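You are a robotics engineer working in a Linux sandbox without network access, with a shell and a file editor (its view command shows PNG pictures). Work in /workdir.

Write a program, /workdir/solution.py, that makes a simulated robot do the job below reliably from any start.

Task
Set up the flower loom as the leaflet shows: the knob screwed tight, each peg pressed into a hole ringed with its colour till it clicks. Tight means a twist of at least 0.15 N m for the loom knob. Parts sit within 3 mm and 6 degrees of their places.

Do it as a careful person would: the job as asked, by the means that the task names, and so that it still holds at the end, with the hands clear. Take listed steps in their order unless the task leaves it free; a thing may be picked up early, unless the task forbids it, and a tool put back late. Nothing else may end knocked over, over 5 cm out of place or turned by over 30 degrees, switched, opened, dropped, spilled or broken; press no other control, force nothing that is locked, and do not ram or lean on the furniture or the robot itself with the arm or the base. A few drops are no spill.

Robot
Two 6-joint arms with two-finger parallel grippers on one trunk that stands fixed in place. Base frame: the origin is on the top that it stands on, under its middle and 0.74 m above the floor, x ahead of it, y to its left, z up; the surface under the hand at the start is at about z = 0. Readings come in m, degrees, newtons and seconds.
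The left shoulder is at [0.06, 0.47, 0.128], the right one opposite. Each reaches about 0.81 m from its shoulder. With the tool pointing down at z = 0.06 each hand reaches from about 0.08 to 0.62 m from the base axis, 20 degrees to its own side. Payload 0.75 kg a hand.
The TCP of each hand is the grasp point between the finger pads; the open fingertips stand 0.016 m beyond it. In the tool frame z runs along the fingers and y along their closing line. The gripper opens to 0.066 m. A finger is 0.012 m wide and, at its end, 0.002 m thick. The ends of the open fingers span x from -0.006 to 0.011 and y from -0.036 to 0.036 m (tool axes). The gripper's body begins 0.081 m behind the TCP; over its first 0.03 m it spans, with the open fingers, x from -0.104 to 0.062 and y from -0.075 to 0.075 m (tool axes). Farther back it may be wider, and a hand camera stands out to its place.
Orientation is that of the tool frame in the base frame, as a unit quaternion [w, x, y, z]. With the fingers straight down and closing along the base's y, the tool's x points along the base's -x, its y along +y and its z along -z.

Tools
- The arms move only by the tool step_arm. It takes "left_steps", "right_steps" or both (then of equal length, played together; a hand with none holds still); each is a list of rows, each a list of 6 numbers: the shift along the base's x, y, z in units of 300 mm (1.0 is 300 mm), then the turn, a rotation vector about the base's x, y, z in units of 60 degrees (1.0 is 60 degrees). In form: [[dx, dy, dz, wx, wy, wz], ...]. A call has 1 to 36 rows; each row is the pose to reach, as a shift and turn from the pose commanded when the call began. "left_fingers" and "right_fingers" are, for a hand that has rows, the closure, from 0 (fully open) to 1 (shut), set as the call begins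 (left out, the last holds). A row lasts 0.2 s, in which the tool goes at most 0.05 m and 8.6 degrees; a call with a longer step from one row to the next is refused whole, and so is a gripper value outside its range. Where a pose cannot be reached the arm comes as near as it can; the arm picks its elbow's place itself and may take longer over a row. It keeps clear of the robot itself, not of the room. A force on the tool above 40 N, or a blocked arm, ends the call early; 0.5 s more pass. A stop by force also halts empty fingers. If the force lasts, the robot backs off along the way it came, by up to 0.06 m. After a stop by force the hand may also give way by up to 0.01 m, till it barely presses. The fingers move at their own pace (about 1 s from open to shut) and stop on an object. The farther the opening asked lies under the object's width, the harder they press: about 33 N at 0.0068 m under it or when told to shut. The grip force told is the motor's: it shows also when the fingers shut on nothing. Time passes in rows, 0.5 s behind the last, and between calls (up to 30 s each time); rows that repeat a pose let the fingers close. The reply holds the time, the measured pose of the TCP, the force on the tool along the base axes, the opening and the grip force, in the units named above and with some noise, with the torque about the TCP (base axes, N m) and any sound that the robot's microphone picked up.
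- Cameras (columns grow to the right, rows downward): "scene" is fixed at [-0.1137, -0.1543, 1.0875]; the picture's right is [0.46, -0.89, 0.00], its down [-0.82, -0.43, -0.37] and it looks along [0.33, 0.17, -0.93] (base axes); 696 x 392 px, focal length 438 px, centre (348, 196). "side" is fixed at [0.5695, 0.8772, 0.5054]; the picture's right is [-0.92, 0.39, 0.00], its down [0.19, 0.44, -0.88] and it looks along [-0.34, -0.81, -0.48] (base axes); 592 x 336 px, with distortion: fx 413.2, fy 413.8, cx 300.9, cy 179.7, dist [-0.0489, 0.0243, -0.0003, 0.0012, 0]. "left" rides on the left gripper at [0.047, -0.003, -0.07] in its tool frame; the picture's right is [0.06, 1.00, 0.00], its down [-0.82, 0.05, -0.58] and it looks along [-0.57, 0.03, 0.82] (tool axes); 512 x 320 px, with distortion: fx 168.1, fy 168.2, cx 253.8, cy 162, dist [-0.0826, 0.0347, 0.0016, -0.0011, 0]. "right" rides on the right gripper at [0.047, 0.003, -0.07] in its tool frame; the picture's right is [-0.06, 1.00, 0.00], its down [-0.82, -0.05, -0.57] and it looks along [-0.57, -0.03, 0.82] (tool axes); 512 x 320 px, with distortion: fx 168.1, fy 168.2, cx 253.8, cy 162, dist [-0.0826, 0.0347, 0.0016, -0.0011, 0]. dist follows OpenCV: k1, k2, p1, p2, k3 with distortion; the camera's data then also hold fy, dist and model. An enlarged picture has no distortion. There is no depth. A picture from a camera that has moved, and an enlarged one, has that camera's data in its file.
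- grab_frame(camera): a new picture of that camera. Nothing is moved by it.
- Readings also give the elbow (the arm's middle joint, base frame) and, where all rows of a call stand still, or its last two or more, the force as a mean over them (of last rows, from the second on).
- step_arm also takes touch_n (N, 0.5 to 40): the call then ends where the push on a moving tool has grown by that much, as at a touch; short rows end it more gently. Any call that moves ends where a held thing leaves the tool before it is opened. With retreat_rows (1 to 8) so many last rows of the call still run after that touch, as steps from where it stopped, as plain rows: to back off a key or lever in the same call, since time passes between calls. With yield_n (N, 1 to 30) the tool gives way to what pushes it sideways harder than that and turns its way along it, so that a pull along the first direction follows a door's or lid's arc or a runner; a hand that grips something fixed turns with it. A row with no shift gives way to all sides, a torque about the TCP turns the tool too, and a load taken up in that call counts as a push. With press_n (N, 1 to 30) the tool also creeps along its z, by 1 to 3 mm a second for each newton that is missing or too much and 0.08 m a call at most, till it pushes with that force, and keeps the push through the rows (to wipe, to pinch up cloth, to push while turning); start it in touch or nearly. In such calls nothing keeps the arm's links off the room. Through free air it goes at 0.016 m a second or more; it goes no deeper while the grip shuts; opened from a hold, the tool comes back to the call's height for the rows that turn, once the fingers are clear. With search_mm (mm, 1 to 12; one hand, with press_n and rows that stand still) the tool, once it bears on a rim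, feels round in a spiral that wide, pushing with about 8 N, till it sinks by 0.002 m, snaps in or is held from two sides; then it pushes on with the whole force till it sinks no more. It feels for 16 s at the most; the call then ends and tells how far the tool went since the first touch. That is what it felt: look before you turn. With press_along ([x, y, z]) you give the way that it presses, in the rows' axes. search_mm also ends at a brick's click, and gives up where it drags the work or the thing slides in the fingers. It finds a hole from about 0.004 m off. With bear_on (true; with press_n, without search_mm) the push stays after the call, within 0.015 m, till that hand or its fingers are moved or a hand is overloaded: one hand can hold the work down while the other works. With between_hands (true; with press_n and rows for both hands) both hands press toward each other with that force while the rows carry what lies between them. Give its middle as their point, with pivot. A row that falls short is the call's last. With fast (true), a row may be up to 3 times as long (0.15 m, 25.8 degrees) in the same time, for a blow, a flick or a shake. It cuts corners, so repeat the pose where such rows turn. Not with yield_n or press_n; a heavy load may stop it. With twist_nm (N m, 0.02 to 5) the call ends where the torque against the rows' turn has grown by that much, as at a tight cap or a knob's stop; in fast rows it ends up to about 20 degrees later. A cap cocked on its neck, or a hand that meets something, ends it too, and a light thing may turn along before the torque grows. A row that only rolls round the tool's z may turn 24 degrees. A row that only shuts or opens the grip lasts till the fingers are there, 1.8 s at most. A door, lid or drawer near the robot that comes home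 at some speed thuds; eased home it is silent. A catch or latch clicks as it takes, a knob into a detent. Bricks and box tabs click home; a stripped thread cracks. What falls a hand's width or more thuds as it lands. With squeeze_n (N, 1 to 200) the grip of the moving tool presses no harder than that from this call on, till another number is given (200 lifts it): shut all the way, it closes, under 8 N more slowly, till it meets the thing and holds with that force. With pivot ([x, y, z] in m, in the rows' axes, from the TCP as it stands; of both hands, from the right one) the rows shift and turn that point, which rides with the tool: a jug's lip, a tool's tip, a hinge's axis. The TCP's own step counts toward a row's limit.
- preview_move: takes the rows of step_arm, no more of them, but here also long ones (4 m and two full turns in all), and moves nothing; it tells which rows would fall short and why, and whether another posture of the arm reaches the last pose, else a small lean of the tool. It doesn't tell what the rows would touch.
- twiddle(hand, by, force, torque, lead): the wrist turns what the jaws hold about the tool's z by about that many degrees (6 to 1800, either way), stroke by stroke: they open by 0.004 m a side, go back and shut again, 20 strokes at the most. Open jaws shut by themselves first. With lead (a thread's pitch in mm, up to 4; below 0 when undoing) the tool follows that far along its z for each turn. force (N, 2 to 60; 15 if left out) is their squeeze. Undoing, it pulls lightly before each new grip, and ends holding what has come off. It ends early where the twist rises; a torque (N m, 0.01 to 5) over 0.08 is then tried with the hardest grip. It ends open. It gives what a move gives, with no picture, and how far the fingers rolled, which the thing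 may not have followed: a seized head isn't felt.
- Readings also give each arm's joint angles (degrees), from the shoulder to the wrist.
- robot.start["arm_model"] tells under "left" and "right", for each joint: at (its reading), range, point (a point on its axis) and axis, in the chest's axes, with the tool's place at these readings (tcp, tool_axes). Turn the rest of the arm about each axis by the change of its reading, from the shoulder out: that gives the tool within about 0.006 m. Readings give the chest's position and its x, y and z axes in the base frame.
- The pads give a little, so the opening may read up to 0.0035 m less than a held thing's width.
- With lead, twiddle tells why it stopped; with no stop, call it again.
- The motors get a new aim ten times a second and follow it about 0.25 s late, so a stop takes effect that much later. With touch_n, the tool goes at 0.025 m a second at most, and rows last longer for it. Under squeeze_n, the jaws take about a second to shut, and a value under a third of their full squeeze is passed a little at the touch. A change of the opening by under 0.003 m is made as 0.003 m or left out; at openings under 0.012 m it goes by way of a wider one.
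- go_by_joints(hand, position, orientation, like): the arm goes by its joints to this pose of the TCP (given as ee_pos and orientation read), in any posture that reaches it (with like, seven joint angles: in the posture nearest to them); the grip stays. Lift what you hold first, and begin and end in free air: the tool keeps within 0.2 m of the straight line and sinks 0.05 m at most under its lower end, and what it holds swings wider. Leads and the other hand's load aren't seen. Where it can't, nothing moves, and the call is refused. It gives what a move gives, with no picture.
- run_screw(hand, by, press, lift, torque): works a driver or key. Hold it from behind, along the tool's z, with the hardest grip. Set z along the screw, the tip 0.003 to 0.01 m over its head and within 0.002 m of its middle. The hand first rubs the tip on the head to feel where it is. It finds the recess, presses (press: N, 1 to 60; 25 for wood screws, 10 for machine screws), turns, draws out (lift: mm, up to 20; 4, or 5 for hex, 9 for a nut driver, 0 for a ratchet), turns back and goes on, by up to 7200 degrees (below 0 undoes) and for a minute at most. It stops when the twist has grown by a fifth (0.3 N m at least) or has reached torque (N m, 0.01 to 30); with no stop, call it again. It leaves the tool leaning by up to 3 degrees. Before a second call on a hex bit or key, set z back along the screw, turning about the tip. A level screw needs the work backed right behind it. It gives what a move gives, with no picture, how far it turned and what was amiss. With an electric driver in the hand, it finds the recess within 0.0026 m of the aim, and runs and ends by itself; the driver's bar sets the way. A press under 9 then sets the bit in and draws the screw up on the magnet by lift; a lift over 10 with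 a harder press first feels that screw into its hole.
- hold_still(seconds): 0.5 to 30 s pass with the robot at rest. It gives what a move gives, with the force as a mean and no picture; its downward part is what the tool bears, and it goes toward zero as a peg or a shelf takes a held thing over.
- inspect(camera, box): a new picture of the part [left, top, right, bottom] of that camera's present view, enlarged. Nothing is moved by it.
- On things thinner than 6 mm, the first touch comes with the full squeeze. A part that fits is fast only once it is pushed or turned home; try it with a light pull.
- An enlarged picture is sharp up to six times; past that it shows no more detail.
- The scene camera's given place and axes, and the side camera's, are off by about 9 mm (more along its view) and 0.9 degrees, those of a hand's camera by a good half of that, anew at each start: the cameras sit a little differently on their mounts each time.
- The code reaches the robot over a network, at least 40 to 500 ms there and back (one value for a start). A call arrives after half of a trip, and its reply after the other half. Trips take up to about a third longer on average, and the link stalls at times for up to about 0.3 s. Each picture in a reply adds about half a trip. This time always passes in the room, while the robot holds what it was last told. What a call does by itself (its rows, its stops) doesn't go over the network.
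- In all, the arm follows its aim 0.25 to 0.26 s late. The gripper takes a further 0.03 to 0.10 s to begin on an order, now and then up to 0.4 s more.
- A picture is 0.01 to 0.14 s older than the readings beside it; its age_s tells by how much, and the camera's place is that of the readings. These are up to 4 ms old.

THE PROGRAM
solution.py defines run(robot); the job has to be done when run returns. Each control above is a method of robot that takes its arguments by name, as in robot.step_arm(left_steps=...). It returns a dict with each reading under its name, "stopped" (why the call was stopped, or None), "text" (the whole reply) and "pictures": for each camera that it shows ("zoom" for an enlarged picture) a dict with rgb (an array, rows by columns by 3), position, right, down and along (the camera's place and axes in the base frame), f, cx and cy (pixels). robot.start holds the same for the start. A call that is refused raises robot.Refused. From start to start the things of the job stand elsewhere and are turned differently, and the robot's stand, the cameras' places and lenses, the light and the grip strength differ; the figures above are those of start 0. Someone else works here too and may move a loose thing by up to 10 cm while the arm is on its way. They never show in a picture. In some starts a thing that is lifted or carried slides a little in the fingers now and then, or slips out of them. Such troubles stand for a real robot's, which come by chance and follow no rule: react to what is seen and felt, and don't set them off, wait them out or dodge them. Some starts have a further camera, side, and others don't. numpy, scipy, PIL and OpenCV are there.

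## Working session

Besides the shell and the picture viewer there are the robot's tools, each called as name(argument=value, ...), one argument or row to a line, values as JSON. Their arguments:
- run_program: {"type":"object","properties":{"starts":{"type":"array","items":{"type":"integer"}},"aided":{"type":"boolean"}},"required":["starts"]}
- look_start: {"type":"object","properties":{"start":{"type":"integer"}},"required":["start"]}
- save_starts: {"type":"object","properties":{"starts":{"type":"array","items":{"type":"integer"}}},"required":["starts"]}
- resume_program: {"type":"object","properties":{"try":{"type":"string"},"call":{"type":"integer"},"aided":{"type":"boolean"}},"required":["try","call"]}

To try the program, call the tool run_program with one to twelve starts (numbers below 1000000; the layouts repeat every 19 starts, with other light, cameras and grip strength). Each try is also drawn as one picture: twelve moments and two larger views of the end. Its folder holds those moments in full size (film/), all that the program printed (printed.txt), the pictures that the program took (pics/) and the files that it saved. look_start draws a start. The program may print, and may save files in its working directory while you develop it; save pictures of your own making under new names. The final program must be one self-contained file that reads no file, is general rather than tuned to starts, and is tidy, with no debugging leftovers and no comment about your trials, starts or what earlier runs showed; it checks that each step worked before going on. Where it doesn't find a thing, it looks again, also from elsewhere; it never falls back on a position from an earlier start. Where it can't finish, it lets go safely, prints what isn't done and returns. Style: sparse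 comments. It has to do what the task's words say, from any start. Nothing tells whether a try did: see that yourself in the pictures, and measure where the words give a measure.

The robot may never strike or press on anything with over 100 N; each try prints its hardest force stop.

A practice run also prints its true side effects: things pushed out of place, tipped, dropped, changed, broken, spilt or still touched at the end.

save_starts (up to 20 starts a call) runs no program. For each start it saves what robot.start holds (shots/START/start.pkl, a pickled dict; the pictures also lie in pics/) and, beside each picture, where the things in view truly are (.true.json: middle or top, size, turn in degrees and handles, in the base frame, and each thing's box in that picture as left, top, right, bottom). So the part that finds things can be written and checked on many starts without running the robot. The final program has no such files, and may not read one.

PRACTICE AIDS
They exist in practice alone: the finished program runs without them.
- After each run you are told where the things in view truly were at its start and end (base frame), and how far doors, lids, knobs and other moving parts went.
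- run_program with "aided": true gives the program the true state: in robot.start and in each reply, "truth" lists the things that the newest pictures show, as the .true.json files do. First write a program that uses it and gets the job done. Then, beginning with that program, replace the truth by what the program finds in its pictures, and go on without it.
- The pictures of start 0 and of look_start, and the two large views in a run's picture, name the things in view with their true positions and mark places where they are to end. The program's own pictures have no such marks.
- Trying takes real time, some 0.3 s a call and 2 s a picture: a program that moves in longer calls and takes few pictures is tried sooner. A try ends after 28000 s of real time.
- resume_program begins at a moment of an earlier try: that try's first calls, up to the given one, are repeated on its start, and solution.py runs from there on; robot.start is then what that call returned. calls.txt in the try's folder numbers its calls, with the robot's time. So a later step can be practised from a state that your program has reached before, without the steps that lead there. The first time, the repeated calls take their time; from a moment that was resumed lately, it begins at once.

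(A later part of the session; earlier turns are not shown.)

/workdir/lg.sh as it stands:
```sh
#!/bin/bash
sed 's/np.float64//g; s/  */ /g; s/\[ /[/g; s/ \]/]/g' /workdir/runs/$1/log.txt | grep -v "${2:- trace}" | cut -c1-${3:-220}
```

run_program(
  starts=[0,1,2,3,4,5],
)

```text
start 0: the program ran to its end; ended at 1732 s after 1037 calls; force stops 0; side effects: none; picture: runs/024_start0/film.png
truly, at the start (base frame, m): loom base middle [0.306, 0.009, 0.035], turned -107.0 degrees; loom ring middle [0.418, 0.292, 0.013], turned 171.0 degrees; loom disc middle [0.4, -0.213, 0.021], turned -15.0 degrees; loom knob middle [0.462, -0.316, 0.016], turned 44.0 degrees; loom peg middle [0.174, -0.169, 0.006], turned 8.0 degrees; loom peg middle [0.428, 0.431, 0.01], turned -56.0 degrees; loom peg middle [0.13, 0.282, 0.006], turned -138.0 degrees; loom peg middle [0.377, -0.304, 0.012], turned -106.0 degrees; loom peg middle [0.375, 0.434, 0.009], turned 58.0 degrees; loom peg middle [0.261, -0.24, 0.012], turned -6.0 degrees; loom peg middle [0.347, -0.419, 0.006], turned 77.0 degrees; loom peg middle [0.242, 0.208, 0.006], turned -2.0 degrees; loom peg middle [0.139, 0.202, 0.006], turned 10.0 degrees; loom peg middle [0.31, -0.303, 0.012], turned -13.0 degrees; loom peg middle [0.305, 0.246, 0.012], turned -180.0 degrees; loom peg middle [0.091, -0.227, 0.006], turned 129.0 degrees
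truly, at the end (base frame, m): loom base middle [0.308, 0.006, 0.035], turned -110.0 degrees; loom ring middle [0.308, 0.006, 0.035], turned 160.0 degrees; loom disc middle [0.308, 0.006, 0.043], turned -20.0 degrees; loom knob middle [0.308, 0.006, 0.068], turned 33.0 degrees; loom peg middle [0.174, -0.169, 0.006], turned 8.0 degrees; loom peg middle [0.43, 0.429, 0.01], turned -51.0 degrees; loom peg middle [0.13, 0.282, 0.006], turned -138.0 degrees; loom peg middle [0.377, -0.304, 0.012], turned -106.0 degrees; loom peg middle [0.377, 0.432, 0.008], turned 28.0 degrees; loom peg middle [0.261, -0.24, 0.012], turned -6.0 degrees; loom peg middle [0.347, -0.419, 0.006], turned 77.0 degrees; loom peg middle [0.242, 0.197, 0.006], turned -91.0 degrees; loom peg middle [0.309, -0.037, 0.055], turned 55.0 degrees; loom peg middle [0.336, 0.039, 0.057], turned -70.0 degrees; loom peg middle [0.265, 0.005, 0.055], turned 20.0 degrees; loom peg middle [0.276, 0.036, 0.055], turned -62.0 degrees
Could not press in red peg 3 yet: a peg did not click.
Could not press in red peg 3 yet: no loose red peg was found that can be taken.
Could not press in red peg 3 yet: the ring is not where it was.
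Could not press in red peg 3 yet: the ring is not where it was.
Could not press in red peg 3 yet: the ring is not where it was.
Could not press in red peg 3 yet: the ring is not where it was.
Not done: press in red peg 3; press in red peg 4; press in teal peg 1; press in teal peg 2; press in teal peg 3; press in teal peg 4; press in yellow peg 1; press in yellow peg 2; press in yellow peg 3; press in yellow peg 4; check the pegs.

start 1: the program ran to its end; ended at 3732 s after 1769 calls; force stops 2, the hardest at 53 N; side effects: none; picture: runs/024_start1/film.png
truly, at the start (base frame, m): loom base middle [0.293, -0.001, 0.035], turned 27.0 degrees; loom ring middle [0.413, 0.32, 0.013], turned -90.0 degrees; loom disc middle [0.421, -0.233, 0.021], turned -147.0 degrees; loom knob middle [0.24, -0.405, 0.013], turned -12.0 degrees; loom peg middle [0.147, -0.26, 0.006], turned 47.0 degrees; loom peg middle [0.285, 0.207, 0.01], turned -76.0 degrees; loom peg middle [0.202, 0.239, 0.006], turned 165.0 degrees; loom peg middle [0.491, -0.355, 0.012], turned 61.0 degrees; loom peg middle [0.24, 0.392, 0.032], turned -90.0 degrees; loom peg middle [0.255, -0.194, 0.012], turned 86.0 degrees; loom peg middle [0.5, -0.398, 0.01], turned -84.0 degrees; loom peg middle [0.297, 0.433, 0.009], turned 135.0 degrees; loom peg middle [0.087, 0.202, 0.006], turned -17.0 degrees; loom peg middle [0.325, -0.176, 0.008], turned 100.0 degrees; loom peg middle [0.258, 0.35, 0.03], turned 91.0 degrees; loom peg middle [0.199, -0.29, 0.006], turned 76.0 degrees
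truly, at the end (base frame, m): loom base middle [0.292, 0.031, 0.035], turned 7.0 degrees; loom ring middle [0.292, 0.03, 0.035], turned -173.0 degrees; loom disc middle [0.291, 0.03, 0.043], turned -173.0 degrees; loom knob middle [0.292, 0.031, 0.068], turned 57.0 degrees; loom peg middle [0.147, -0.26, 0.006], turned 47.0 degrees; loom peg middle [0.27, 0.207, 0.01], turned 180.0 degrees; loom peg middle [0.202, 0.239, 0.006], turned 165.0 degrees; loom peg middle [0.491, -0.355, 0.012], turned 61.0 degrees; loom peg middle [0.21, 0.397, 0.024], turned -113.0 degrees; loom peg middle [0.255, -0.194, 0.012], turned 86.0 degrees; loom peg middle [0.5, -0.398, 0.01], turned -84.0 degrees; loom peg middle [0.296, 0.451, 0.006], turned -152.0 degrees; loom peg middle [0.254, 0.009, 0.055], turned 83.0 degrees; loom peg middle [0.303, 0.072, 0.055], turned -27.0 degrees; loom peg middle [0.271, 0.068, 0.055], turned -149.0 degrees; loom peg middle [0.28, -0.011, 0.055], turned -80.0 degrees
Could not screw the knob tight yet: the knob does not get tight.
Could not press in red peg 1 yet: the left arm was stopped: stopped in row 4 (left hand): the force on the tool passed its limit at 53 N (the readings are from after the stop); the commanded pose is now the measured one.
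Could not press in red peg 2 yet: a red peg is not where it should be.
Could not press in red peg 2 yet: a red peg is not where it should be.
Could not press in red peg 2 yet: a red peg is not where it should be.
Could not press in red peg 3 yet: a red peg is not where it should be.
Could not press in red peg 4 yet: the left arm was stopped: stopped in row 4 (left hand): the force on the tool passed its limit at 52 N (the readings are from after the stop); the commanded pose is now the measured one.
Could not press in red peg 4 yet: a peg did not click.
Could not press in red peg 4 yet: the left hand has no room to look at [0.3 0.1 0.1].
Could not press in red peg 4 yet: need at least one array to concatenate.
Could not press in red peg 4 yet: no way for the left hand to [0.5 0.3 0.2].
Could not press in red peg 4 yet: no way for the left hand to [0.5 0.3 0.2].
Not done: press in red peg 4; press in teal peg 1; press in teal peg 2; press in teal peg 3; press in teal peg 4; press in yellow peg 1; press in yellow peg 2; press in yellow peg 3; press in yellow peg 4; check the pegs.

start 2: the program ran to its end; ended at 1961 s after 1005 calls; force stops 0; side effects: none; picture: runs/024_start2/film.png
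truly, at the start (base frame, m): loom base middle [0.314, -0.023, 0.035], turned 109.0 degrees; loom ring middle [0.413, 0.27, 0.013], turned -90.0 degrees; loom disc middle [0.448, -0.255, 0.021], turned 125.0 degrees; loom knob middle [0.337, -0.34, 0.016], turned 47.0 degrees; loom peg middle [0.197, -0.293, 0.006], turned -166.0 degrees; loom peg middle [0.419, 0.41, 0.006], turned -81.0 degrees; loom peg middle [0.211, 0.257, 0.006], turned 177.0 degrees; loom peg middle [0.224, -0.439, 0.011], turned -112.0 degrees; loom peg middle [0.249, 0.213, 0.024], turned -89.0 degrees; loom peg middle [0.351, -0.4, 0.012], turned 48.0 degrees; loom peg middle [0.486, -0.422, 0.012], turned 48.0 degrees; loom peg middle [0.261, 0.254, 0.012], turned -171.0 degrees; loom peg middle [0.119, 0.16, 0.006], turned 90.0 degrees; loom peg middle [0.429, -0.452, 0.01], turned 31.0 degrees; loom peg middle [0.466, 0.157, 0.006], turned -178.0 degrees; loom peg middle [0.141, -0.305, 0.006], turned 106.0 degrees
truly, at the end (base frame, m): loom base middle [0.316, -0.023, 0.035], turned 108.0 degrees; loom ring middle [0.315, -0.023, 0.035], turned -162.0 degrees; loom disc middle [0.316, -0.023, 0.043], turned -162.0 degrees; loom knob middle [0.316, -0.023, 0.068], turned 73.0 degrees; loom peg middle [0.197, -0.293, 0.006], turned -166.0 degrees; loom peg middle [0.419, 0.41, 0.006], turned -81.0 degrees; loom peg middle [0.211, 0.257, 0.006], turned 177.0 degrees; loom peg middle [0.224, -0.439, 0.011], turned -112.0 degrees; loom peg middle [0.25, 0.213, 0.024], turned -89.0 degrees; loom peg middle [0.351, -0.4, 0.012], turned 48.0 degrees; loom peg middle [0.486, -0.422, 0.012], turned 48.0 degrees; loom peg middle [0.261, 0.254, 0.012], turned -171.0 degrees; loom peg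 middle [0.283, -0.051, 0.055], turned 55.0 degrees; loom peg middle [0.429, -0.452, 0.01], turned 30.0 degrees; loom peg middle [0.346, -0.053, 0.063], turned 29.0 degrees; loom peg middle [0.141, -0.305, 0.006], turned 106.0 degrees
Could not press in purple peg 4 yet: the right arm was stopped: stopped in row 2 (right hand): the held thing left the tool; the commanded pose is now the measured one.
Could not press in purple peg 4 yet: no loose purple peg was found that can be taken.
Could not press in purple peg 4 yet: no loose purple peg was found that can be taken.
Could not press in purple peg 4 yet: no loose purple peg was found that can be taken.
Could not press in purple peg 4 yet: no loose purple peg was found that can be taken.
Could not press in purple peg 4 yet: no loose purple peg was found that can be taken.
Not done: press in purple peg 4; press in red peg 1; press in red peg 2; press in red peg 3; press in red peg 4; press in teal peg 1; press in teal peg 2; press in teal peg 3; press in teal peg 4; press in yellow peg 1; press in yellow peg 2; press in yellow peg 3; press in yellow peg 4; check the pegs.

start 3: the program ran to its end; ended at 1532 s after 681 calls; force stops 1, the hardest at 48 N; side effects: none; picture: runs/024_start3/film.png
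truly, at the start (base frame, m): loom base middle [0.213, -0.037, 0.035], turned -7.0 degrees; loom ring middle [0.456, 0.326, 0.013], turned 128.0 degrees; loom disc middle [0.411, -0.275, 0.021], turned 177.0 degrees; loom knob middle [0.296, -0.227, 0.014], turned 179.0 degrees; loom peg middle [0.045, -0.162, 0.006], turned -32.0 degrees; loom peg middle [0.269, 0.213, 0.012], turned -6.0 degrees; loom peg middle [0.079, 0.187, 0.006], turned 91.0 degrees; loom peg middle [0.396, -0.447, 0.01], turned -14.0 degrees; loom peg middle [0.246, 0.376, 0.012], turned -86.0 degrees; loom peg middle [0.415, -0.407, 0.012], turned 154.0 degrees; loom peg middle [0.264, -0.469, 0.006], turned -122.0 degrees; loom peg middle [0.164, 0.377, 0.006], turned -107.0 degrees; loom peg middle [0.124, 0.202, 0.006], turned 121.0 degrees; loom peg middle [0.465, -0.41, 0.01], turned -59.0 degrees; loom peg middle [0.242, 0.215, 0.032], turned -91.0 degrees; loom peg middle [0.069, -0.239, 0.006], turned -149.0 degrees
truly, at the end (base frame, m): loom base middle [0.214, -0.025, 0.035], turned -11.0 degrees; loom ring middle [0.213, -0.025, 0.035], turned 79.0 degrees; loom disc middle [0.213, -0.025, 0.043], turned -101.0 degrees; loom knob middle [0.214, -0.025, 0.068], turned 171.0 degrees; loom peg middle [0.045, -0.162, 0.006], turned -32.0 degrees; loom peg middle [0.498, 0.225, 0.006], turned -100.0 degrees; loom peg middle [0.079, 0.187, 0.006], turned 91.0 degrees; loom peg middle [0.396, -0.447, 0.01], turned -14.0 degrees; loom peg middle [0.336, 0.374, 0.006], turned 43.0 degrees; loom peg middle [0.415, -0.407, 0.012], turned 154.0 degrees; loom peg middle [0.264, -0.469, 0.006], turned -122.0 degrees; loom peg middle [0.164, 0.377, 0.006], turned -107.0 degrees;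 loom peg middle [0.222, -0.067, 0.055], turned 62.0 degrees; loom peg middle [0.465, -0.41, 0.01], turned -60.0 degrees; loom peg middle [0.205, 0.018, 0.056], turned 13.0 degrees; loom peg middle [0.069, -0.239, 0.006], turned -149.0 degrees
Could not press in red peg 1 yet: the left arm was stopped: stopped in row 5 (left hand): the force on the tool passed its limit at 48 N (the readings are from after the stop); the commanded pose is now the measured one.
Could not press in red peg 1 yet: the ring is not where it was.
Could not press in red peg 1 yet: the ring is not where it was.
Could not press in red peg 1 yet: the ring is not where it was.
Could not press in red peg 1 yet: the ring is not where it was.
Could not press in red peg 1 yet: the ring is not where it was.
Not done: press in red peg 1; press in red peg 2; press in red peg 3; press in red peg 4; press in teal peg 1; press in teal peg 2; press in teal peg 3; press in teal peg 4; press in yellow peg 1; press in yellow peg 2; press in yellow peg 3; press in yellow peg 4; check the pegs.

start 4: the program ran to its end; ended at 2056 s after 1165 calls; force stops 0; side effects: none; picture: runs/024_start4/film.png
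truly, at the start (base frame, m): loom base middle [0.321, -0.025, 0.035], turned -85.0 degrees; loom ring middle [0.366, 0.355, 0.013], turned 68.0 degrees; loom disc middle [0.358, -0.229, 0.021], turned -4.0 degrees; loom knob middle [0.303, -0.452, 0.014], turned 152.0 degrees; loom peg middle [0.129, -0.219, 0.006], turned -129.0 degrees; loom peg middle [0.35, 0.215, 0.012], turned -162.0 degrees; loom peg middle [0.158, 0.28, 0.008], turned 144.0 degrees; loom peg middle [0.191, -0.191, 0.006], turned 114.0 degrees; loom peg middle [0.215, 0.296, 0.012], turned 6.0 degrees; loom peg middle [0.304, -0.372, 0.012], turned 117.0 degrees; loom peg middle [0.263, -0.419, 0.012], turned 38.0 degrees; loom peg middle [0.298, 0.215, 0.012], turned -14.0 degrees; loom peg middle [0.01, 0.249, 0.006], turned 168.0 degrees; loom peg middle [0.237, -0.457, 0.008], turned -133.0 degrees; loom peg middle [0.251, 0.195, 0.01], turned -52.0 degrees; loom peg middle [0.005, -0.302, 0.006], turned 105.0 degrees
truly, at the end (base frame, m): loom base middle [0.321, -0.022, 0.035], turned -86.0 degrees; loom ring middle [0.321, -0.022, 0.035], turned 4.0 degrees; loom disc middle [0.321, -0.023, 0.043], turned 4.0 degrees; loom knob middle [0.321, -0.022, 0.068], turned -150.0 degrees; loom peg middle [0.129, -0.219, 0.006], turned -129.0 degrees; loom peg middle [0.35, 0.215, 0.012], turned -162.0 degrees; loom peg middle [0.159, 0.279, 0.007], turned 144.0 degrees; loom peg middle [0.191, -0.191, 0.006], turned 114.0 degrees; loom peg middle [0.215, 0.295, 0.012], turned 6.0 degrees; loom peg middle [0.307, -0.37, 0.012], turned 117.0 degrees; loom peg middle [0.266, -0.417, 0.012], turned 39.0 degrees; loom peg middle [0.299, 0.215, 0.012], turned -13.0 degrees; loom peg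 middle [0.34, -0.062, 0.057], turned 89.0 degrees; loom peg middle [0.239, -0.456, 0.008], turned -138.0 degrees; loom peg middle [0.283, -0.042, 0.055], turned 74.0 degrees; loom peg middle [0.005, -0.302, 0.006], turned 105.0 degrees
Could not press in purple peg 3 yet: a peg did not click.
Could not press in purple peg 4 yet: no loose purple peg was found that can be taken.
Could not press in purple peg 4 yet: no loose purple peg was found that can be taken.
Could not press in purple peg 4 yet: no loose purple peg was found that can be taken.
Could not press in purple peg 4 yet: no loose purple peg was found that can be taken.
Could not press in purple peg 4 yet: no loose purple peg was found that can be taken.
Could not press in purple peg 4 yet: no loose purple peg was found that can be taken.
Not done: press in purple peg 4; press in red peg 1; press in red peg 2; press in red peg 3; press in red peg 4; press in teal peg 1; press in teal peg 2; press in teal peg 3; press in teal peg 4; press in yellow peg 1; press in yellow peg 2; press in yellow peg 3; press in yellow peg 4; check the pegs.

start 5: the program ran to its end; ended at 3385 s after 1641 calls; force stops 2, the hardest at 50 N; side effects: none; picture: runs/024_start5/film.png
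truly, at the start (base frame, m): loom base middle [0.341, -0.008, 0.035], turned 62.0 degrees; loom ring middle [0.41, 0.351, 0.013], turned -2.0 degrees; loom disc middle [0.375, -0.25, 0.021], turned 97.0 degrees; loom knob middle [0.416, -0.401, 0.014], turned -75.0 degrees; loom peg middle [0.155, -0.195, 0.006], turned 119.0 degrees; loom peg middle [0.249, 0.279, 0.024], turned -88.0 degrees; loom peg middle [0.115, 0.351, 0.006], turned 8.0 degrees; loom peg middle [0.479, -0.262, 0.012], turned -111.0 degrees; loom peg middle [0.27, 0.207, 0.006], turned 172.0 degrees; loom peg middle [0.303, -0.348, 0.012], turned 179.0 degrees; loom peg middle [0.267, -0.217, 0.012], turned -10.0 degrees; loom peg middle [0.267, 0.396, 0.012], turned -9.0 degrees; loom peg middle [0.159, 0.239, 0.006], turned -24.0 degrees; loom peg middle [0.242, -0.183, 0.01], turned -165.0 degrees; loom peg middle [0.291, 0.415, 0.012], turned -125.0 degrees; loom peg middle [0.092, -0.283, 0.006], turned -77.0 degrees
truly, at the end (base frame, m): loom base middle [0.34, -0.005, 0.035], turned 60.0 degrees; loom ring middle [0.34, -0.005, 0.035], turned -30.0 degrees; loom disc middle [0.34, -0.005, 0.043], turned 150.0 degrees; loom knob middle [0.34, -0.005, 0.068], turned -4.0 degrees; loom peg middle [0.155, -0.195, 0.006], turned 119.0 degrees; loom peg middle [0.253, 0.269, 0.024], turned -86.0 degrees; loom peg middle [0.113, 0.364, 0.006], turned 99.0 degrees; loom peg middle [0.479, -0.262, 0.012], turned -110.0 degrees; loom peg middle [0.268, 0.191, 0.006], turned -98.0 degrees; loom peg middle [0.303, -0.35, 0.012], turned 179.0 degrees; loom peg middle [0.266, -0.219, 0.012], turned -10.0 degrees; loom peg middle [0.265, 0.387, 0.012], turned -7.0 degrees; loom peg middle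 [0.334, -0.047, 0.055], turned 120.0 degrees; loom peg middle [0.314, 0.03, 0.055], turned -101.0 degrees; loom peg middle [0.297, 0.001, 0.055], turned -28.0 degrees; loom peg middle [0.374, 0.022, 0.055], turned -85.0 degrees
Could not press in purple peg 2 yet: a peg did not click.
Could not press in red peg 2 yet: the fingers missed the peg.
Could not press in red peg 2 yet: the left arm was stopped: stopped in row 1 (left hand): the force on the tool passed its limit at 50 N (the readings are from after the stop); the commanded pose is now the measured one.
Could not press in red peg 3 yet: no loose red peg was found that can be taken.
Could not press in red peg 3 yet: the left arm was stopped: stopped in row 19 (left hand): the arm was blocked (arm near the robot's body); the commanded pose is now the measured one.
Could not press in red peg 3 yet: no loose red peg was found that can be taken.
Could not press in red peg 3 yet: the left arm was stopped: stopped in row 8 (left hand): the force on the tool passed its limit at 48 N (the readings are from after the stop); the commanded pose is now the measured one.
Could not press in red peg 3 yet: no loose red peg was found that can be taken.
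Could not press in red peg 3 yet: no loose red peg was found that can be taken.
Not done: press in red peg 3; press in red peg 4; press in teal peg 1; press in teal peg 2; press in teal peg 3; press in teal peg 4; press in yellow peg 1; press in yellow peg 2; press in yellow peg 3; press in yellow peg 4; check the pegs.
```

```bash
cd /workdir; ./lg.sh 024_start0 " trace\|stroke\|follow" 200 | awk '$1>450 || /Error|File/' | head -150
```

```text
 453.9 wrench [0. 0. 7.1 7. 5. 6.1] 
 465.3 STOPPED step_arm stopped in row 4 (left hand): the held thing left the tool; the commanded pose is now the measured one
 484.5 STOPPED step_arm stopped in row 19 (left hand): the held thing left the tool; the commanded pose is now the measured one
 508.7 STOPPED step_arm stopped in row 14 (left hand): the held thing left the tool; the commanded pose is now the measured one
 541.1 wrench [0. 0. 14.5 34.8 34.2] 
 550.1 studied ring [303.7 1.3 41.6] 0.45 -20.33
 550.1 studied disc [303.7 1.5 41.5] 0.43 2.19
 550.1 saved screw_the_knob_tight call 298
 550.1 STEP press in purple peg 1
 557.5 pegs purple [135.1 196.8 6.4] [98.3 17.9 4.1] before 1
 557.5 plan shaft 24.0 (4, 0.0) tool z [4. 0.7 -99.9]
 562.6 hover [0.3 0.5 -0.4] [98.5 17. 0.2]
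 569.4 take peg [0.6 -1.1 -0.9] width 7.6 [0.5 -0.5 -0.8]
 577.3 peg in hand left [23. 0.5 11.3] [-100. -0.1 -0.2] -> [22.9 0. 10.3] [-100. -0.4 2.6]
 581.7 taker sees [-4.2 -1.8 -2.7] [-2.6 -0.6 100.]
 584.0 taker sees [-0.2 -0. 0.3] [0.2 0. 100.]
 588.9 take peg [0.6 2.1 0.5] width 10.5 [-0.5 -0.7 1.1]
 592.0 peg in hand right [3.5 0.7 6.4] [25.8 0.5 96.6] -> [3.3 -0. 6.3] [25.7 0.9 96.6]
 597.2 peg in hand right [3.3 -0. 6.3] [25.7 0.9 96.6] -> [3.1 0.1 6.8] [25.4 0.5 96.7]
 605.9 set_on 3.0 [0.6 -0.1 6.4] [0.1 0.4 5.] 
 607.9 press 7 [-1.2 -1.7 -0.9] [-3. -3.5 8.4] 10.3 heard: snap
 607.9 seated disc 6 True [-0.9 -1.9 -0.9]
 612.4 saved purple1 call 335
 612.4 STEP press in purple peg 2
 623.2 pegs purple [301.4 241.8 11.3] [0.6 -100. 0.2] before 1
 623.2 plan ends 60.0 (4, 3.5) tool z [0. -0.2 -100.]
 628.0 hover [0.2 0.2 0.] [0.4 -100. 0.1]
 635.5 take peg [-0.3 -0.3 -0.4] width 46.7 [-1. 0.5 -0.5]
 653.5 pegs purple [341.6 259. 11.1] [-58.8 -80.9 0.3] before 1
 653.5 plan shaft 24.0 (4, 0.0) tool z [-0.2 -0.2 -100.]
 658.7 hover [-0.5 -0.6 0.4] [-58.9 -80.8 -1.6]
 665.1 take peg [0.1 -0.1 -0.7] width 7.6 [0.1 -0.5 -0.6]
 674.7 peg in hand left [23.5 0.5 11.2] [-100. -0. -0.6] -> [24.2 -0. 10.6] [-100. -0.3 0.7]
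 679.1 taker sees [-4.1 -1.1 -0.7] [-2.5 -0.4 100.]
 681.5 taker sees [-0.2 -0. 0.2] [0.1 0.1 100.]
 689.1 take peg [0.7 1.1 0.1] width 10.3 [-0.4 0.2 0.1]
 692.2 peg in hand right [3.3 -0.2 7.4] [26.2 -0.1 96.5] -> [4.2 0. 6.5] [25.5 0.5 96.7]
 696.9 peg in hand right [4.2 0. 6.5] [25.5 0.5 96.7] -> [3.2 0.1 8.3] [27. 0.1 96.3]
 700.5 set_on 3.0 [0.3 1.1 4.1] [-0.5 0.9 5.9] 
 702.4 press 7 [0.1 -0.4 -1.9] [-0.6 0.6 12.3] 10.5 heard: snap
 702.4 seated disc 4 True [0. 0.5 -1.9]
 706.5 saved purple2 call 388
 706.5 STEP press in purple peg 3
 714.3 pegs purple [557.5 -349.3 5.4] [-40.2 91.5 3.6] before 1
 714.3 plan shaft 24.0 (4, 0.0) tool z [-1.4 3.3 -99.9]
 718.3 hover [-0.5 0.3 -0.3] [-39.4 91.9 0.3]
 724.6 take peg [0. -0.7 -0.7] width 7.8 [-0.1 -0.8 0.]
 735.2 peg in hand right [23.6 0.9 10.6] [-100. -0.5 -0.5] -> [23.9 0. 11.4] [-100. 0.3 1.1]
 741.0 taker sees [-0.8 -1.5 1.2] [-2.8 -1.4 100.]
 743.4 taker sees [1.5 -0.4 -1.9] [-1.8 0.1 100.]
 748.0 take peg [0.3 -0.2 0.3] width 10.5 [-0. -0.5 0.3]
 751.2 peg in hand left [3. 0.5 7.2] [25.9 -0.2 96.6] -> [1.8 0. 9.] [28. -0.5 96.]
 756.6 peg in hand left [1.8 0. 9.] [28. -0.5 96.] -> [1.9 -0.1 8.9] [27.6 -0.1 96.1]
 760.3 set_on 3.0 [-0.5 -1.3 4.3] [-1.6 -0.3 7.3] 
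 762.3 press 7 [-0.2 0.9 -1.2] [-0.7 2.2 12.] 10.5 heard: snap
 762.3 seated disc 2 True [-0.9 -0.2 -1.2]
 766.4 saved purple3 call 421
 766.4 STEP press in purple peg 4
 774.9 pegs purple [105.4 -178.7 7.] [-98.4 -17.5 1.6] before 1
 774.9 plan shaft 24.0 (4, 0.0) tool z [-1.6 -0.3 -100.]
 781.6 hover [-0.7 0.2 0.1] [-98.5 -17.4 -1.]
 790.3 take peg [0.9 -1.1 -0.5] width 7.8 [1. -1.1 0.1]
 802.0 peg in hand right [22.5 1.2 10.4] [-100. -0.7 0.1] -> [23.3 -0. 12.5] [-100. 0.3 -0.4]
 804.8 taker sees [-0.3 -0.5 0.6] [-3.8 -1.2 99.9]
 807.1 taker sees [-0.8 0.2 0.8] [1.1 -0.1 100.]
 814.5 take peg [0.3 -1.4 -0.6] width 10.5 [-0.5 0.3 0.7]
 817.8 peg in hand left [3.5 -0.3 6.9] [25.5 0.6 96.7] -> [3.7 -0.1 6.4] [25.1 0.5 96.8]
 823.2 peg in hand left [3.7 -0.1 6.4] [25.1 0.5 96.8] -> [4. -0.1 6.] [24.2 0.5 97.]
 826.9 set_on 3.0 [1.7 -3.8 9.5] [3.9 -6.5 11.9] 
 834.4 set_on 3.0 [1.1 -2.2 6.7] [0.3 -1.7 8.1] 
 836.3 press 7 [-0. -0.2 4.7] [-0.7 1.2 15.1] 10.5 
 838.1 press 12 [-0.4 0.3 2.9] [2.6 -3.9 20.] 10.5 
 839.9 press 17 [-1.5 2.7 -1.9] [2.3 -4.5 23.4] 10.5 heard: snap
 839.9 seated disc 0 True [-0.7 1.2 -1.8]
 843.9 saved purple4 call 466
 843.9 STEP press in red peg 1
 852.1 pegs red [303.4 -306.8 11.6] [-22.6 -97.4 -1.4] yellow [255.2 -243.5 12.5] [12. 99.3 0.5] before 2
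 852.1 plan shaft 13.0 (1.3999999999999995, 0.62) tool z [-19.9 6.1 -97.8]
 866.3 pegs red [278.9 405.7 11.6] [97.3 22.9 -0.4] before 1
 866.3 plan shaft 13.0 ((-0.3231112598418989), 1.14) tool z [9.3 -41.2 -90.6]
 871.5 hover [0.3 0.5 0.2] [97.5 22.3 -1.5]
 883.4 take peg [-1.3 -1. -3.3] width 7.6 [-2.2 -1.3 -2.6]
 889.6 peg in hand left [25.7 0.7 12.8] [-100. -0.5 1.2] -> [25. -0.1 12.4] [-100. -0.2 2.5]
 895.7 taker sees [-3.3 -1.9 -2.7] [-3.8 -0.9 99.9]
 898.0 taker sees [0.5 -0.1 -0.8] [-0.5 0.2 100.]
 902.2 take peg [1.3 -0.2 0.3] width 10.5 [-0.1 -0.2 0.8]
 905.5 peg in hand right [3.1 0.1 6.7] [26. 0.2 96.6] -> [2.5 0. 7.9] [27.4 0.4 96.2]
 910.4 peg in hand right [2.5 0. 7.9] [27.4 0.4 96.2] -> [2.4 -0.1 9.8] [27.7 0.6 96.1]
 916.5 set_on 3.0 [-0.5 0.7 4.8] [-0.4 -0.2 7.4] 
 918.5 press 7 [-0.3 -0.4 -1.2] [0.7 3.4 13.2] 10.5 heard: snap
 918.5 seated disc 5 True [-0.9 0.1 -1.2]
 922.5 saved red1 call 512
 922.5 STEP press in red peg 2
 929.0 pegs red [85.9 -226.5 6.9] [-61.7 78.7 1.3] before 1
 929.0 plan shaft 24.0 (4, 0.0) tool z [-0.8 1.1 -100.]
 932.7 hover [-0.3 0.3 -0.6] [-61.8 78.6 0.3]
 939.1 take peg [-1. -0.6 -0.7] width 8.4 [-0.8 0.4 -0.5]
 948.3 peg in hand right [24.4 -0.3 11.] [-100. -0.1 -0.3] -> [24.9 -0.1 11.] [-100. 0.8 0.3]
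 954.1 taker sees [-2.2 -0.1 1.2] [-1. -0.8 100.]
 956.4 taker sees [0.8 0.1 -1.] [-0.8 0.1 100.]
 961.1 take peg [1. 1.5 0.5] width 10.5 [0.6 0.2 0.4]
 964.2 peg in hand left [2.4 -0.2 7.1] [26. 0.1 96.6] -> [1.9 0.1 7.7] [27.2 -0.3 96.2]
 969.3 peg in hand left [1.9 0.1 7.7] [27.2 -0.3 96.2] -> [2.2 -0.1 7.2] [26.6 0. 96.4]
 978.0 set_on 3.0 [-0.2 -1.6 5.] [-0.6 -0.7 6.] 
 980.0 press 7 [-0.1 1. -1.3] [1.1 -1.8 11.4] 10.5 heard: snap
 980.0 seated disc 3 True [-0.3 -0.4 -1.3]
 984.1 saved red2 call 549
 984.1 STEP press in red peg 3
 991.1 pegs red [141. 353.9 5.1] [-61.3 -79. -0.7] teal [126.3 276.1 4.3] [-74.9 -66.2 1.6] before 2
 991.1 plan shaft 24.0 (4, 0.6) tool z [16.3 21. -96.4]
 995.1 hover [-0.4 -0.3 0.1] [-61.7 -78.7 -0.7]
1004.1 take peg [-0.5 0.2 -20.1] width 23.2 [-0.5 0.2 -20.1]
1015.0 pegs red [321.7 -222.3 12.4] [-78. -62.6 1.4] yellow [370.6 -309.4 11.4] [95.9 -28.3 -1.3] yellow [255.1 -243.5 12.] [12.1 99.3 0.2] before 3
1021.8 pegs red [326.8 -217.2 11.] [77.3 63.3 3.9] teal [338.8 -423.9 3.4] [-97.1 23.4 4.3] yellow [370.4 -309.1 11.6] [96.2 -27.2 -1.4] yellow [254.7 -243.5 12.5] [12.7 99.2 -2.4] before 4
1028.8 pegs red [322. -222. 12.] [-78.8 -61.6 0.4] before 1
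1028.8 plan shaft 24.0 (4, 1.23) tool z [12.5 -16.6 -97.8]
1036.1 hover [-0.7 -0.4 0.4] [-78.6 -61.8 -2.5]
1044.6 take peg [0.9 2.1 -0.8] width 7.6 [0.8 2.2 -0.3]
1057.5 peg in hand right [22.7 -2.2 12.4] [-100. -0. -0.6] -> [23.1 0.1 14.8] [-100. 0.1 -3.]
1062.1 taker sees [-2.5 -0.9 4.2] [-0.4 -1. 100.]
1064.5 taker sees [0.5 -0.2 -0.9] [-0.5 -0. 100.]
1076.2 take peg [-0.3 -0. 0.4] width 10.5 [-0.4 -0.6 0.8]
1079.5 peg in hand left [3.4 0.5 6.7] [26. 0.5 96.6] -> [3.2 0.1 7.] [26.9 -0.5 96.3]
1085.2 peg in hand left [3.2 0.1 7.] [26.9 -0.5 96.3] -> [2.7 -0.1 6.9] [25.8 -0.3 96.6]
1091.8 set_on 3.0 [-1.4 0.2 8.2] [0.9 -1.3 3.8] 
1099.3 set_on 3.0 [-0.5 0.7 7.2] [-0.8 1.6 5.7] 
1101.3 press 7 [-0.5 0.7 1.3] [0.2 -1. 10.2] 10.5 
1103.0 press 12 [-1. 1.1 1.1] [5.6 -8.3 13.9] 10.5 
1104.8 press 17 [-1. 1. 1.1] [4.4 -4.5 17.4] 10.5 
1106.6 press 22 [-1.7 1.3 0.9] [8.7 -13.7 22.9] 10.5 
1106.6 seated disc 1 False [-2.3 2. 0.9]
1111.3 FAILED Failed('a peg did not click')
1186.4 studied ring [304. 2. 41.7] 0.17 -20.17
1192.5 pegs teal [169.9 -173.2 7.6] [97.1 22. 9.4] before 2
1285.6 studied ring [304.2 2.5 42.6] 0.57 -20.17
1288.8 pegs yellow [237.9 192.6 7.] [98.6 6.6 -15.3] before 5
1288.8 stock [0, 0, 2, 3] [305.1 3.8 68.6]
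1288.8 STEP press in red peg 3
1288.8 FAILED Failed('no loose red peg was found that can be taken')
1361.6 studied ring [304.1 2.8 41.8] 0.35 -20.03
1368.5 pegs yellow [237.7 193.7 6.1] [99.9 -0. -5.4] before 3
1441.6 studied ring [303.2 3.3 41.8] 0.18 -20.3
1441.6 FAILED Failed('the ring is not where it was')
1495.4 studied ring [303.6 2.7 39.5] 0.55 -20.23
1502.4 pegs yellow [235.6 192.9 4.3] [99.6 0.2 8.5] before 0
1587.4 studied ring [304.4 3.6 42.1] 0.01 -21.11
1587.4 FAILED Failed('the ring is not where it was')
1652.5 studied ring [303.8 3.3 42.1] 0.02 -21.02
1652.5 FAILED Failed('the ring is not where it was')
1720.8 studied ring [401.2 272. 42.] 0.03 -0.41
```

```bash
cd /workdir && ./lg.sh 024_start1 " trace\|follow\|taker sees\|in hand\|saved" 180 | awk '($1>250 && $1<2100) || /Error|File/' | head -190
```

```text
 257.6 studied ring [289. -1. 40.6] 0.38 -62.72
 257.6 seat [0.2 -0.2 1.4 0.4 -0.1 0.]
 257.6 STEP put on the disc
 269.8 studied ring [288. -3.2 44.9] 0.97 -62.97
 276.4 studied disc [414.8 -235.1 20.1] 0.6 -35.28
 288.7 take disc [-0. 0.4 -0.3] width 28.9 [0.6 0.2 0.2]
 303.5 set_on 23.0 [0.1 -1.1 22.6] [1.9 3.1 2.9] 
 305.4 set_on 16.0 [0.1 -0.5 17.1] [1.5 1.7 3.4] 
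 307.2 set_on 9.0 [-0. 0.1 9.6] [0.9 2.6 4.7] 
 309.1 set_on 2.0 [0.2 0. 3.3] [1. 1.7 3.7] 
 310.9 set_on -4.0 [0.1 0. -0.2] [3.8 6.8 12.] 
 321.6 studied disc [287.8 -2.7 44.8] 0.9 -40.71
 321.6 seat [-0.5 -0.2 -0.1 0.7 0.6 -0.2]
 321.6 STEP put on the knob
 327.6 studied ring [288.1 -3.3 44.7] 0.86 -62.98
 327.6 studied disc [287.8 -2.9 44.6] 0.94 -40.72
 339.7 knob 3 [233.7 -405.3 12.4] [-0.4 34.5 -93.8] 0.86
 353.0 take knob [0.2 0.4 -0.6] width 26.8 [0.9 0.7 0.2]
 368.8 set_on -3.0 [2.1 3.3 4.7] [3.7 8.9 14.5] 
 374.4 set_on -3.0 [1.1 1.9 4.6] [2.1 2.9 13.3] 
 380.1 set_on -3.0 [0.9 0.3 4.2] [-1.8 -2.9 8.7] 
 385.9 set_on -3.0 [1.5 -0. 3.8] [-0.2 2.1 11.9] 
 394.7 set_on -3.0 [2. 3.4 4.3] [3.9 5.9 14.1] 
 406.7 set_on -3.0 [1. -0.8 0.6] [4.7 8.9 12.9] 
 411.9 STEP screw the knob tight
 430.6 stroke 1 27.5 [1. -0.7 -3.8] 0.03
 444.6 stroke 2 27.5 [1. -3.6 -5.5] 0.09
 458.4 stroke 3 27.5 [0.1 -0.8 4.4] 0.06
 470.8 STOPPED step_arm stopped in row 8 (right hand): the held thing left the tool; the commanded pose is now the measured one
 495.0 stroke 5 27.4 [1.4 -0.6 -2.6] 0.05
 509.1 stroke 6 27.5 [1.1 -2.8 -5.2] 0.05
 523.2 stroke 7 27.4 [-0.7 -0.6 -1.8] -0.01
 535.2 STOPPED step_arm stopped in row 5 (right hand): the held thing left the tool; the commanded pose is now the measured one
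 558.0 stroke 9 27.4 [1.1 0. -3.4] 0.03
 567.5 wrench [0. 0. 5.8 0.8 1.7 1.6] 
 583.3 stroke 10 27.7 [1.9 -1.8 2.2] 0.07
 592.5 wrench [0. 0. 7.7 9.7 1.1 4.8] 
 608.4 stroke 11 27.6 [1.7 -1.1 -2.] 0.07
 617.8 wrench [0. 0. 4.7 7.3 1.7 7.4] 
 633.5 stroke 12 27.7 [1. -1.1 -0.3] 0.02
 654.6 wrench [0. 0. 15.6 14.3 16.6 9.3 16.5 10.7 19. 11.7 16.3 16.4 7.9 10.7] 
 670.6 stroke 13 27.7 [0.6 -0.6 2.7] 0.07
 691.6 wrench [0. 0. 20.4 17.9 17.9 16.8 14.5 13.8 18.3 20.2 10.9 12.9 11.2 12.1] 
 707.6 stroke 14 27.6 [-0.5 2. 4.5] 0.1
 728.5 wrench [0. 0. 14. 19.4 18.9 16.7 11.9 13.9 18.8 23.7 15.5 11.5 15.6 11.3] 
 744.4 stroke 15 27.7 [2.5 -1.3 3.] 0.11
 765.6 wrench [0. 0. 9.8 13.2 13.3 11.4 13. 9.6 8.2 6.9 12.6 12.2 6.8 9.3] 
 781.5 stroke 16 27.7 [0.5 -0.9 0.3] 0.08
 802.5 wrench [0. 0. 7.5 12.5 10.2 16.9 15.9 13.9 14.8 17.5 14.3 15.6 12.4 14.1] 
 814.6 STOPPED step_arm stopped in row 6 (right hand): the held thing left the tool; the commanded pose is now the measured one
 840.8 stroke 18 27.7 [2.1 -2.7 -2.8] 0.05
 862.2 wrench [0. 0. 11.4 10.4 18.2 15.4 4.2 15.1 13. 13.7 17. 19.5 15.3 15.] 
 869.2 FAILED Failed('the knob does not get tight')
 958.1 studied ring [287.6 30.3 40.6] 0.32 -82.84
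 958.1 studied disc [287.4 30.3 40.6] 0.24 -60.52
 965.0 pegs red [318.5 -175.2 9.3] [-57.9 -81.1 8.2] yellow [248.7 -188.8 14.1] [-96.1 24.6 13.1] before 4
1090.4 studied ring [287.7 30.4 40.7] 0.27 -82.87
1090.4 studied disc [287.5 30.4 40.7] 0.25 -60.54
1097.5 pegs red [318.7 -176.1 7.1] [57.1 81.9 -5.9] yellow [248.2 -191.6 12.3] [-99.8 -4.6 -5.] before 4
1097.5 stock [4, 3, 3, 4] [287.7 30.7 73.7]
1097.5 STEP screw the knob tight
1117.6 stroke 19 27.5 [1.5 0.2 -4.7] 0.1
1127.2 wrench [0. 0. 13.3 11.5 28.5 30.1] 
1138.1 studied ring [287.3 30.6 41.1] 0.35 -83.05
1138.1 studied disc [287.2 30.8 41.2] 0.38 -60.73
1138.1 STEP press in purple peg 1
1147.8 pegs purple [254.1 350.3 29.7] [-0.3 -0.2 -100.] red [260.6 314.5 12.7] [21.5 -97.6 -1.5] teal [236.3 392.4 31.6] [-0.3 -0.6 -100.] before 3
1147.8 plan head 26.0 (4, 0.0) tool z [-26.2 -0.1 -96.5]
1155.4 hover [-0.8 -0.3 0.7] [-0.8 0.1 -100.]
1162.7 take peg [-0.5 0.8 -0.8] width 10.6 [-0.9 1.1 -0.3]
1181.4 set_on 3.0 [1.2 -0.7 5.] [0.2 1.1 6.4] 
1183.6 press 7 [-0.3 -0.1 -1.2] [0.7 -1.1 13.1] 10.6 heard: snap
1183.6 seated disc 4 True [0.7 -0.7 -1.2]
1188.6 STEP press in purple peg 2
1195.1 pegs purple [83.5 201.4 5.2] [95.6 -29.5 -1.] before 1
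1195.1 plan shaft 24.0 (4, 0.0) tool z [-1. 0.3 -100.]
1200.5 hover [0.4 0.7 -0.5] [95.6 -29.2 -1.6]
1211.6 take peg [-0.3 0.7 -0.7] width 7.8 [-0.6 1.5 -0.5]
1236.8 take peg [0.9 -1. 0.4] width 10.7 [1. -1.2 0.2]
1250.9 set_on 3.0 [0.4 1. 4.1] [2.3 3.4 7.9] 
1253.2 press 7 [-0.4 -0.4 -0.4] [4. 7.5 14.5] 10.7 heard: snap
1253.2 seated disc 6 True [-0.1 0.4 -0.4]
1258.1 STEP press in purple peg 3
1265.9 pegs purple [122.7 -325.9 5.5] [99.2 -12.9 -1.3] red [193.1 -289.8 4.8] [25.3 96.7 -1.5] teal [141.5 -259.2 5.9] [68.9 72.5 0.5] before 1
1265.9 plan shaft 24.0 (4, 0.0) tool z [-1.3 0.2 -100.]
1271.9 hover [0.8 -0.8 0.2] [99.2 -12.9 -1.1]
1281.0 take peg [0. -0.1 -3.1] width 7.7 [-0.1 -0.7 -2.5]
1305.6 take peg [0.9 -1.6 -0.2] width 10.7 [-0.3 0.1 0.5]
1324.7 set_on 3.0 [1. -1.5 7.3] [-0.2 -0.9 7.3] 
1327.0 press 7 [0.2 -0.3 3.3] [-0.7 3. 13.3] 10.7 
1329.0 press 12 [-1.3 1.6 -1.4] [0.1 -0.8 14.7] 10.7 heard: snap
1329.0 seated disc 2 True [-0.6 0.6 -1.4]
1334.0 STEP press in purple peg 4
1343.0 pegs purple [269. -432.6 4.6] [-98.6 16.9 0.6] before 1
1343.0 plan shaft 24.0 (4, 0.0) tool z [-0.6 0.1 -100.]
1350.6 hover [-1.4 0.2 0.2] [-98.5 17.1 -1.]
1359.3 take peg [0.5 0.5 -0.5] width 7.7 [0.8 -1.1 -0.4]
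1385.3 take peg [0.2 -0.4 0.1] width 10.7 [-1.1 0.1 0.4]
1400.1 set_on 3.0 [-0.5 -1. 5.6] [0.6 -0.6 5.7] 
1402.3 press 7 [-0.1 0.7 -1.] [0.5 -0.3 11.5] 10.7 heard: snap
1402.3 seated disc 0 True [-0.8 -0.2 -0.9]
1407.3 STEP press in red peg 1
1415.0 pegs red [260.7 314.5 13.1] [20.7 -97.8 -0.3] before 1
1415.0 plan shaft 13.0 ((-2.936413635456837), 0.4525) tool z [-0.1 0.3 -100.]
1424.2 hover [0.3 -0.5 -1.] [20.4 -97.9 -2.]
1436.2 STOPPED step_arm stopped in row 4 (left hand): the force on the tool passed its limit at 53 N (the readings are from after the stop); the commanded pose is now the measured 
1436.2 FAILED Stopped('the left arm was stopped: stopped in row 4 (left hand): the force on the tool passed its limit at 53 N (the readings are from after the stop); the commanded 
1537.0 studied ring [287.3 30.4 40.5] 0.36 -83.31
1544.0 pegs red [319.3 -175.8 8.] [54.5 83.1 -11.1] yellow [248.7 -190.9 13.6] [-98.9 9.2 12.] before 4
1663.4 studied ring [287.3 30.6 40.5] 0.39 -83.31
1670.3 pegs red [319.6 -176.4 7.2] [57.4 81.2 -10.5] yellow [248.9 -191.5 13.4] [-98.6 10.4 13.2] before 4
1670.3 stock [0, 3, 3, 4] [287.2 30.5 66.5]
1670.3 STEP press in red peg 1
1682.7 pegs red [319.8 -177.2 8.7] [63. 75.1 -19.8] before 1
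1682.7 plan shaft 18.0 (4, 0.0) tool z [-12.7 -15.2 -98.]
1686.5 hover [0.3 0. 0.1] [62.9 74.8 -21.3]
1698.4 take peg [-1.8 0.3 -3.] width 7.7 [-2.2 -3.1 -2.9]
1727.3 take peg [-0.5 -0.7 0.6] width 10.7 [-1.1 -1.2 0.8]
1742.7 set_on 3.0 [-0.1 -0.4 4.4] [-1.6 3. 6.2] 
1744.9 press 7 [-0.4 0.3 -0.8] [-1.1 1.2 10.4] 10.7 heard: snap
1744.9 seated disc 3 True [-1. -0.3 -0.8]
1749.8 STEP press in red peg 2
1757.2 pegs red [104.7 317.4 6.8] [74.1 67.1 2.9] before 1
1757.2 plan shaft 24.0 (4, 0.0) tool z [2.1 1.9 -100.]
1763.5 hover [0. 0.9 -0.7] [74.5 66.7 -0.]
1770.8 take peg [0.5 -0.3 -4.4] width 23.8 [0.5 -0.3 -4.4]
1783.3 pegs red [259.6 314.5 13.4] [20.6 -97.9 0.2] before 1
1783.3 plan shaft 13.0 ((-2.352278849506383), 0.9747559464372322) tool z [20.4 4.1 -97.8]
1790.8 hover [0.5 -0.4 -1.1] [20.7 -97.8 -2.1]
1801.6 take peg [-3.6 1.8 -5.] width 10.0 [-3.6 1.8 -5.]
1810.9 FAILED Missed('a red peg is not where it should be')
1910.7 studied ring [287.5 30.4 40.9] 0.32 -83.27
1917.7 pegs yellow [248.7 -192.6 12.5] [-98.7 11. 11.6] before 3
2037.4 studied ring [287.3 30.4 40.7] 0.3 -83.31
2044.5 pegs yellow [248.8 -190.9 13.1] [-97.6 17.5 13.1] before 3
2044.5 stock [0, 2, 3, 4] [287.2 30.4 66.7]
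2044.5 STEP press in red peg 2
2053.2 pegs red [104.8 317.3 6.2] [74.4 66.8 1.1] before 1
2053.2 plan shaft 24.0 (4, 0.20928970739945313) tool z [0.8 0.7 -100.]
2059.5 hover [0.1 1.3 -0.3] [74.5 66.7 -1.]
2066.9 take peg [-0.5 0.5 -4.3] width 24.1 [-0.5 0.5 -4.3]
2079.6 pegs red [261.3 312. 13.3] [20.9 -97.8 -0.7] before 1
2079.6 plan shaft 13.0 ((-2.4411837637427403), 0.4548841336141379) tool z [-0.2 0.7 -100.]
2086.5 hover [0.4 -0.7 -1.1] [20.6 -97.8 -3.]
2097.4 take peg [-0.7 -0.2 -6.3] width 11.3 [-0.7 -0.2 -6.3]
3637.1 FAILED ValueError('need at least one array to concatenate')
 File "solution.py", line 1982, in work
 File "solution.py", line 1908, in look_round
 File "solution.py", line 1415, in study_loom
 File "solution.py", line 311, in <lambda>
 File "solution.py", line 297, in gaps
ValueError: need at least one array to concatenate
```

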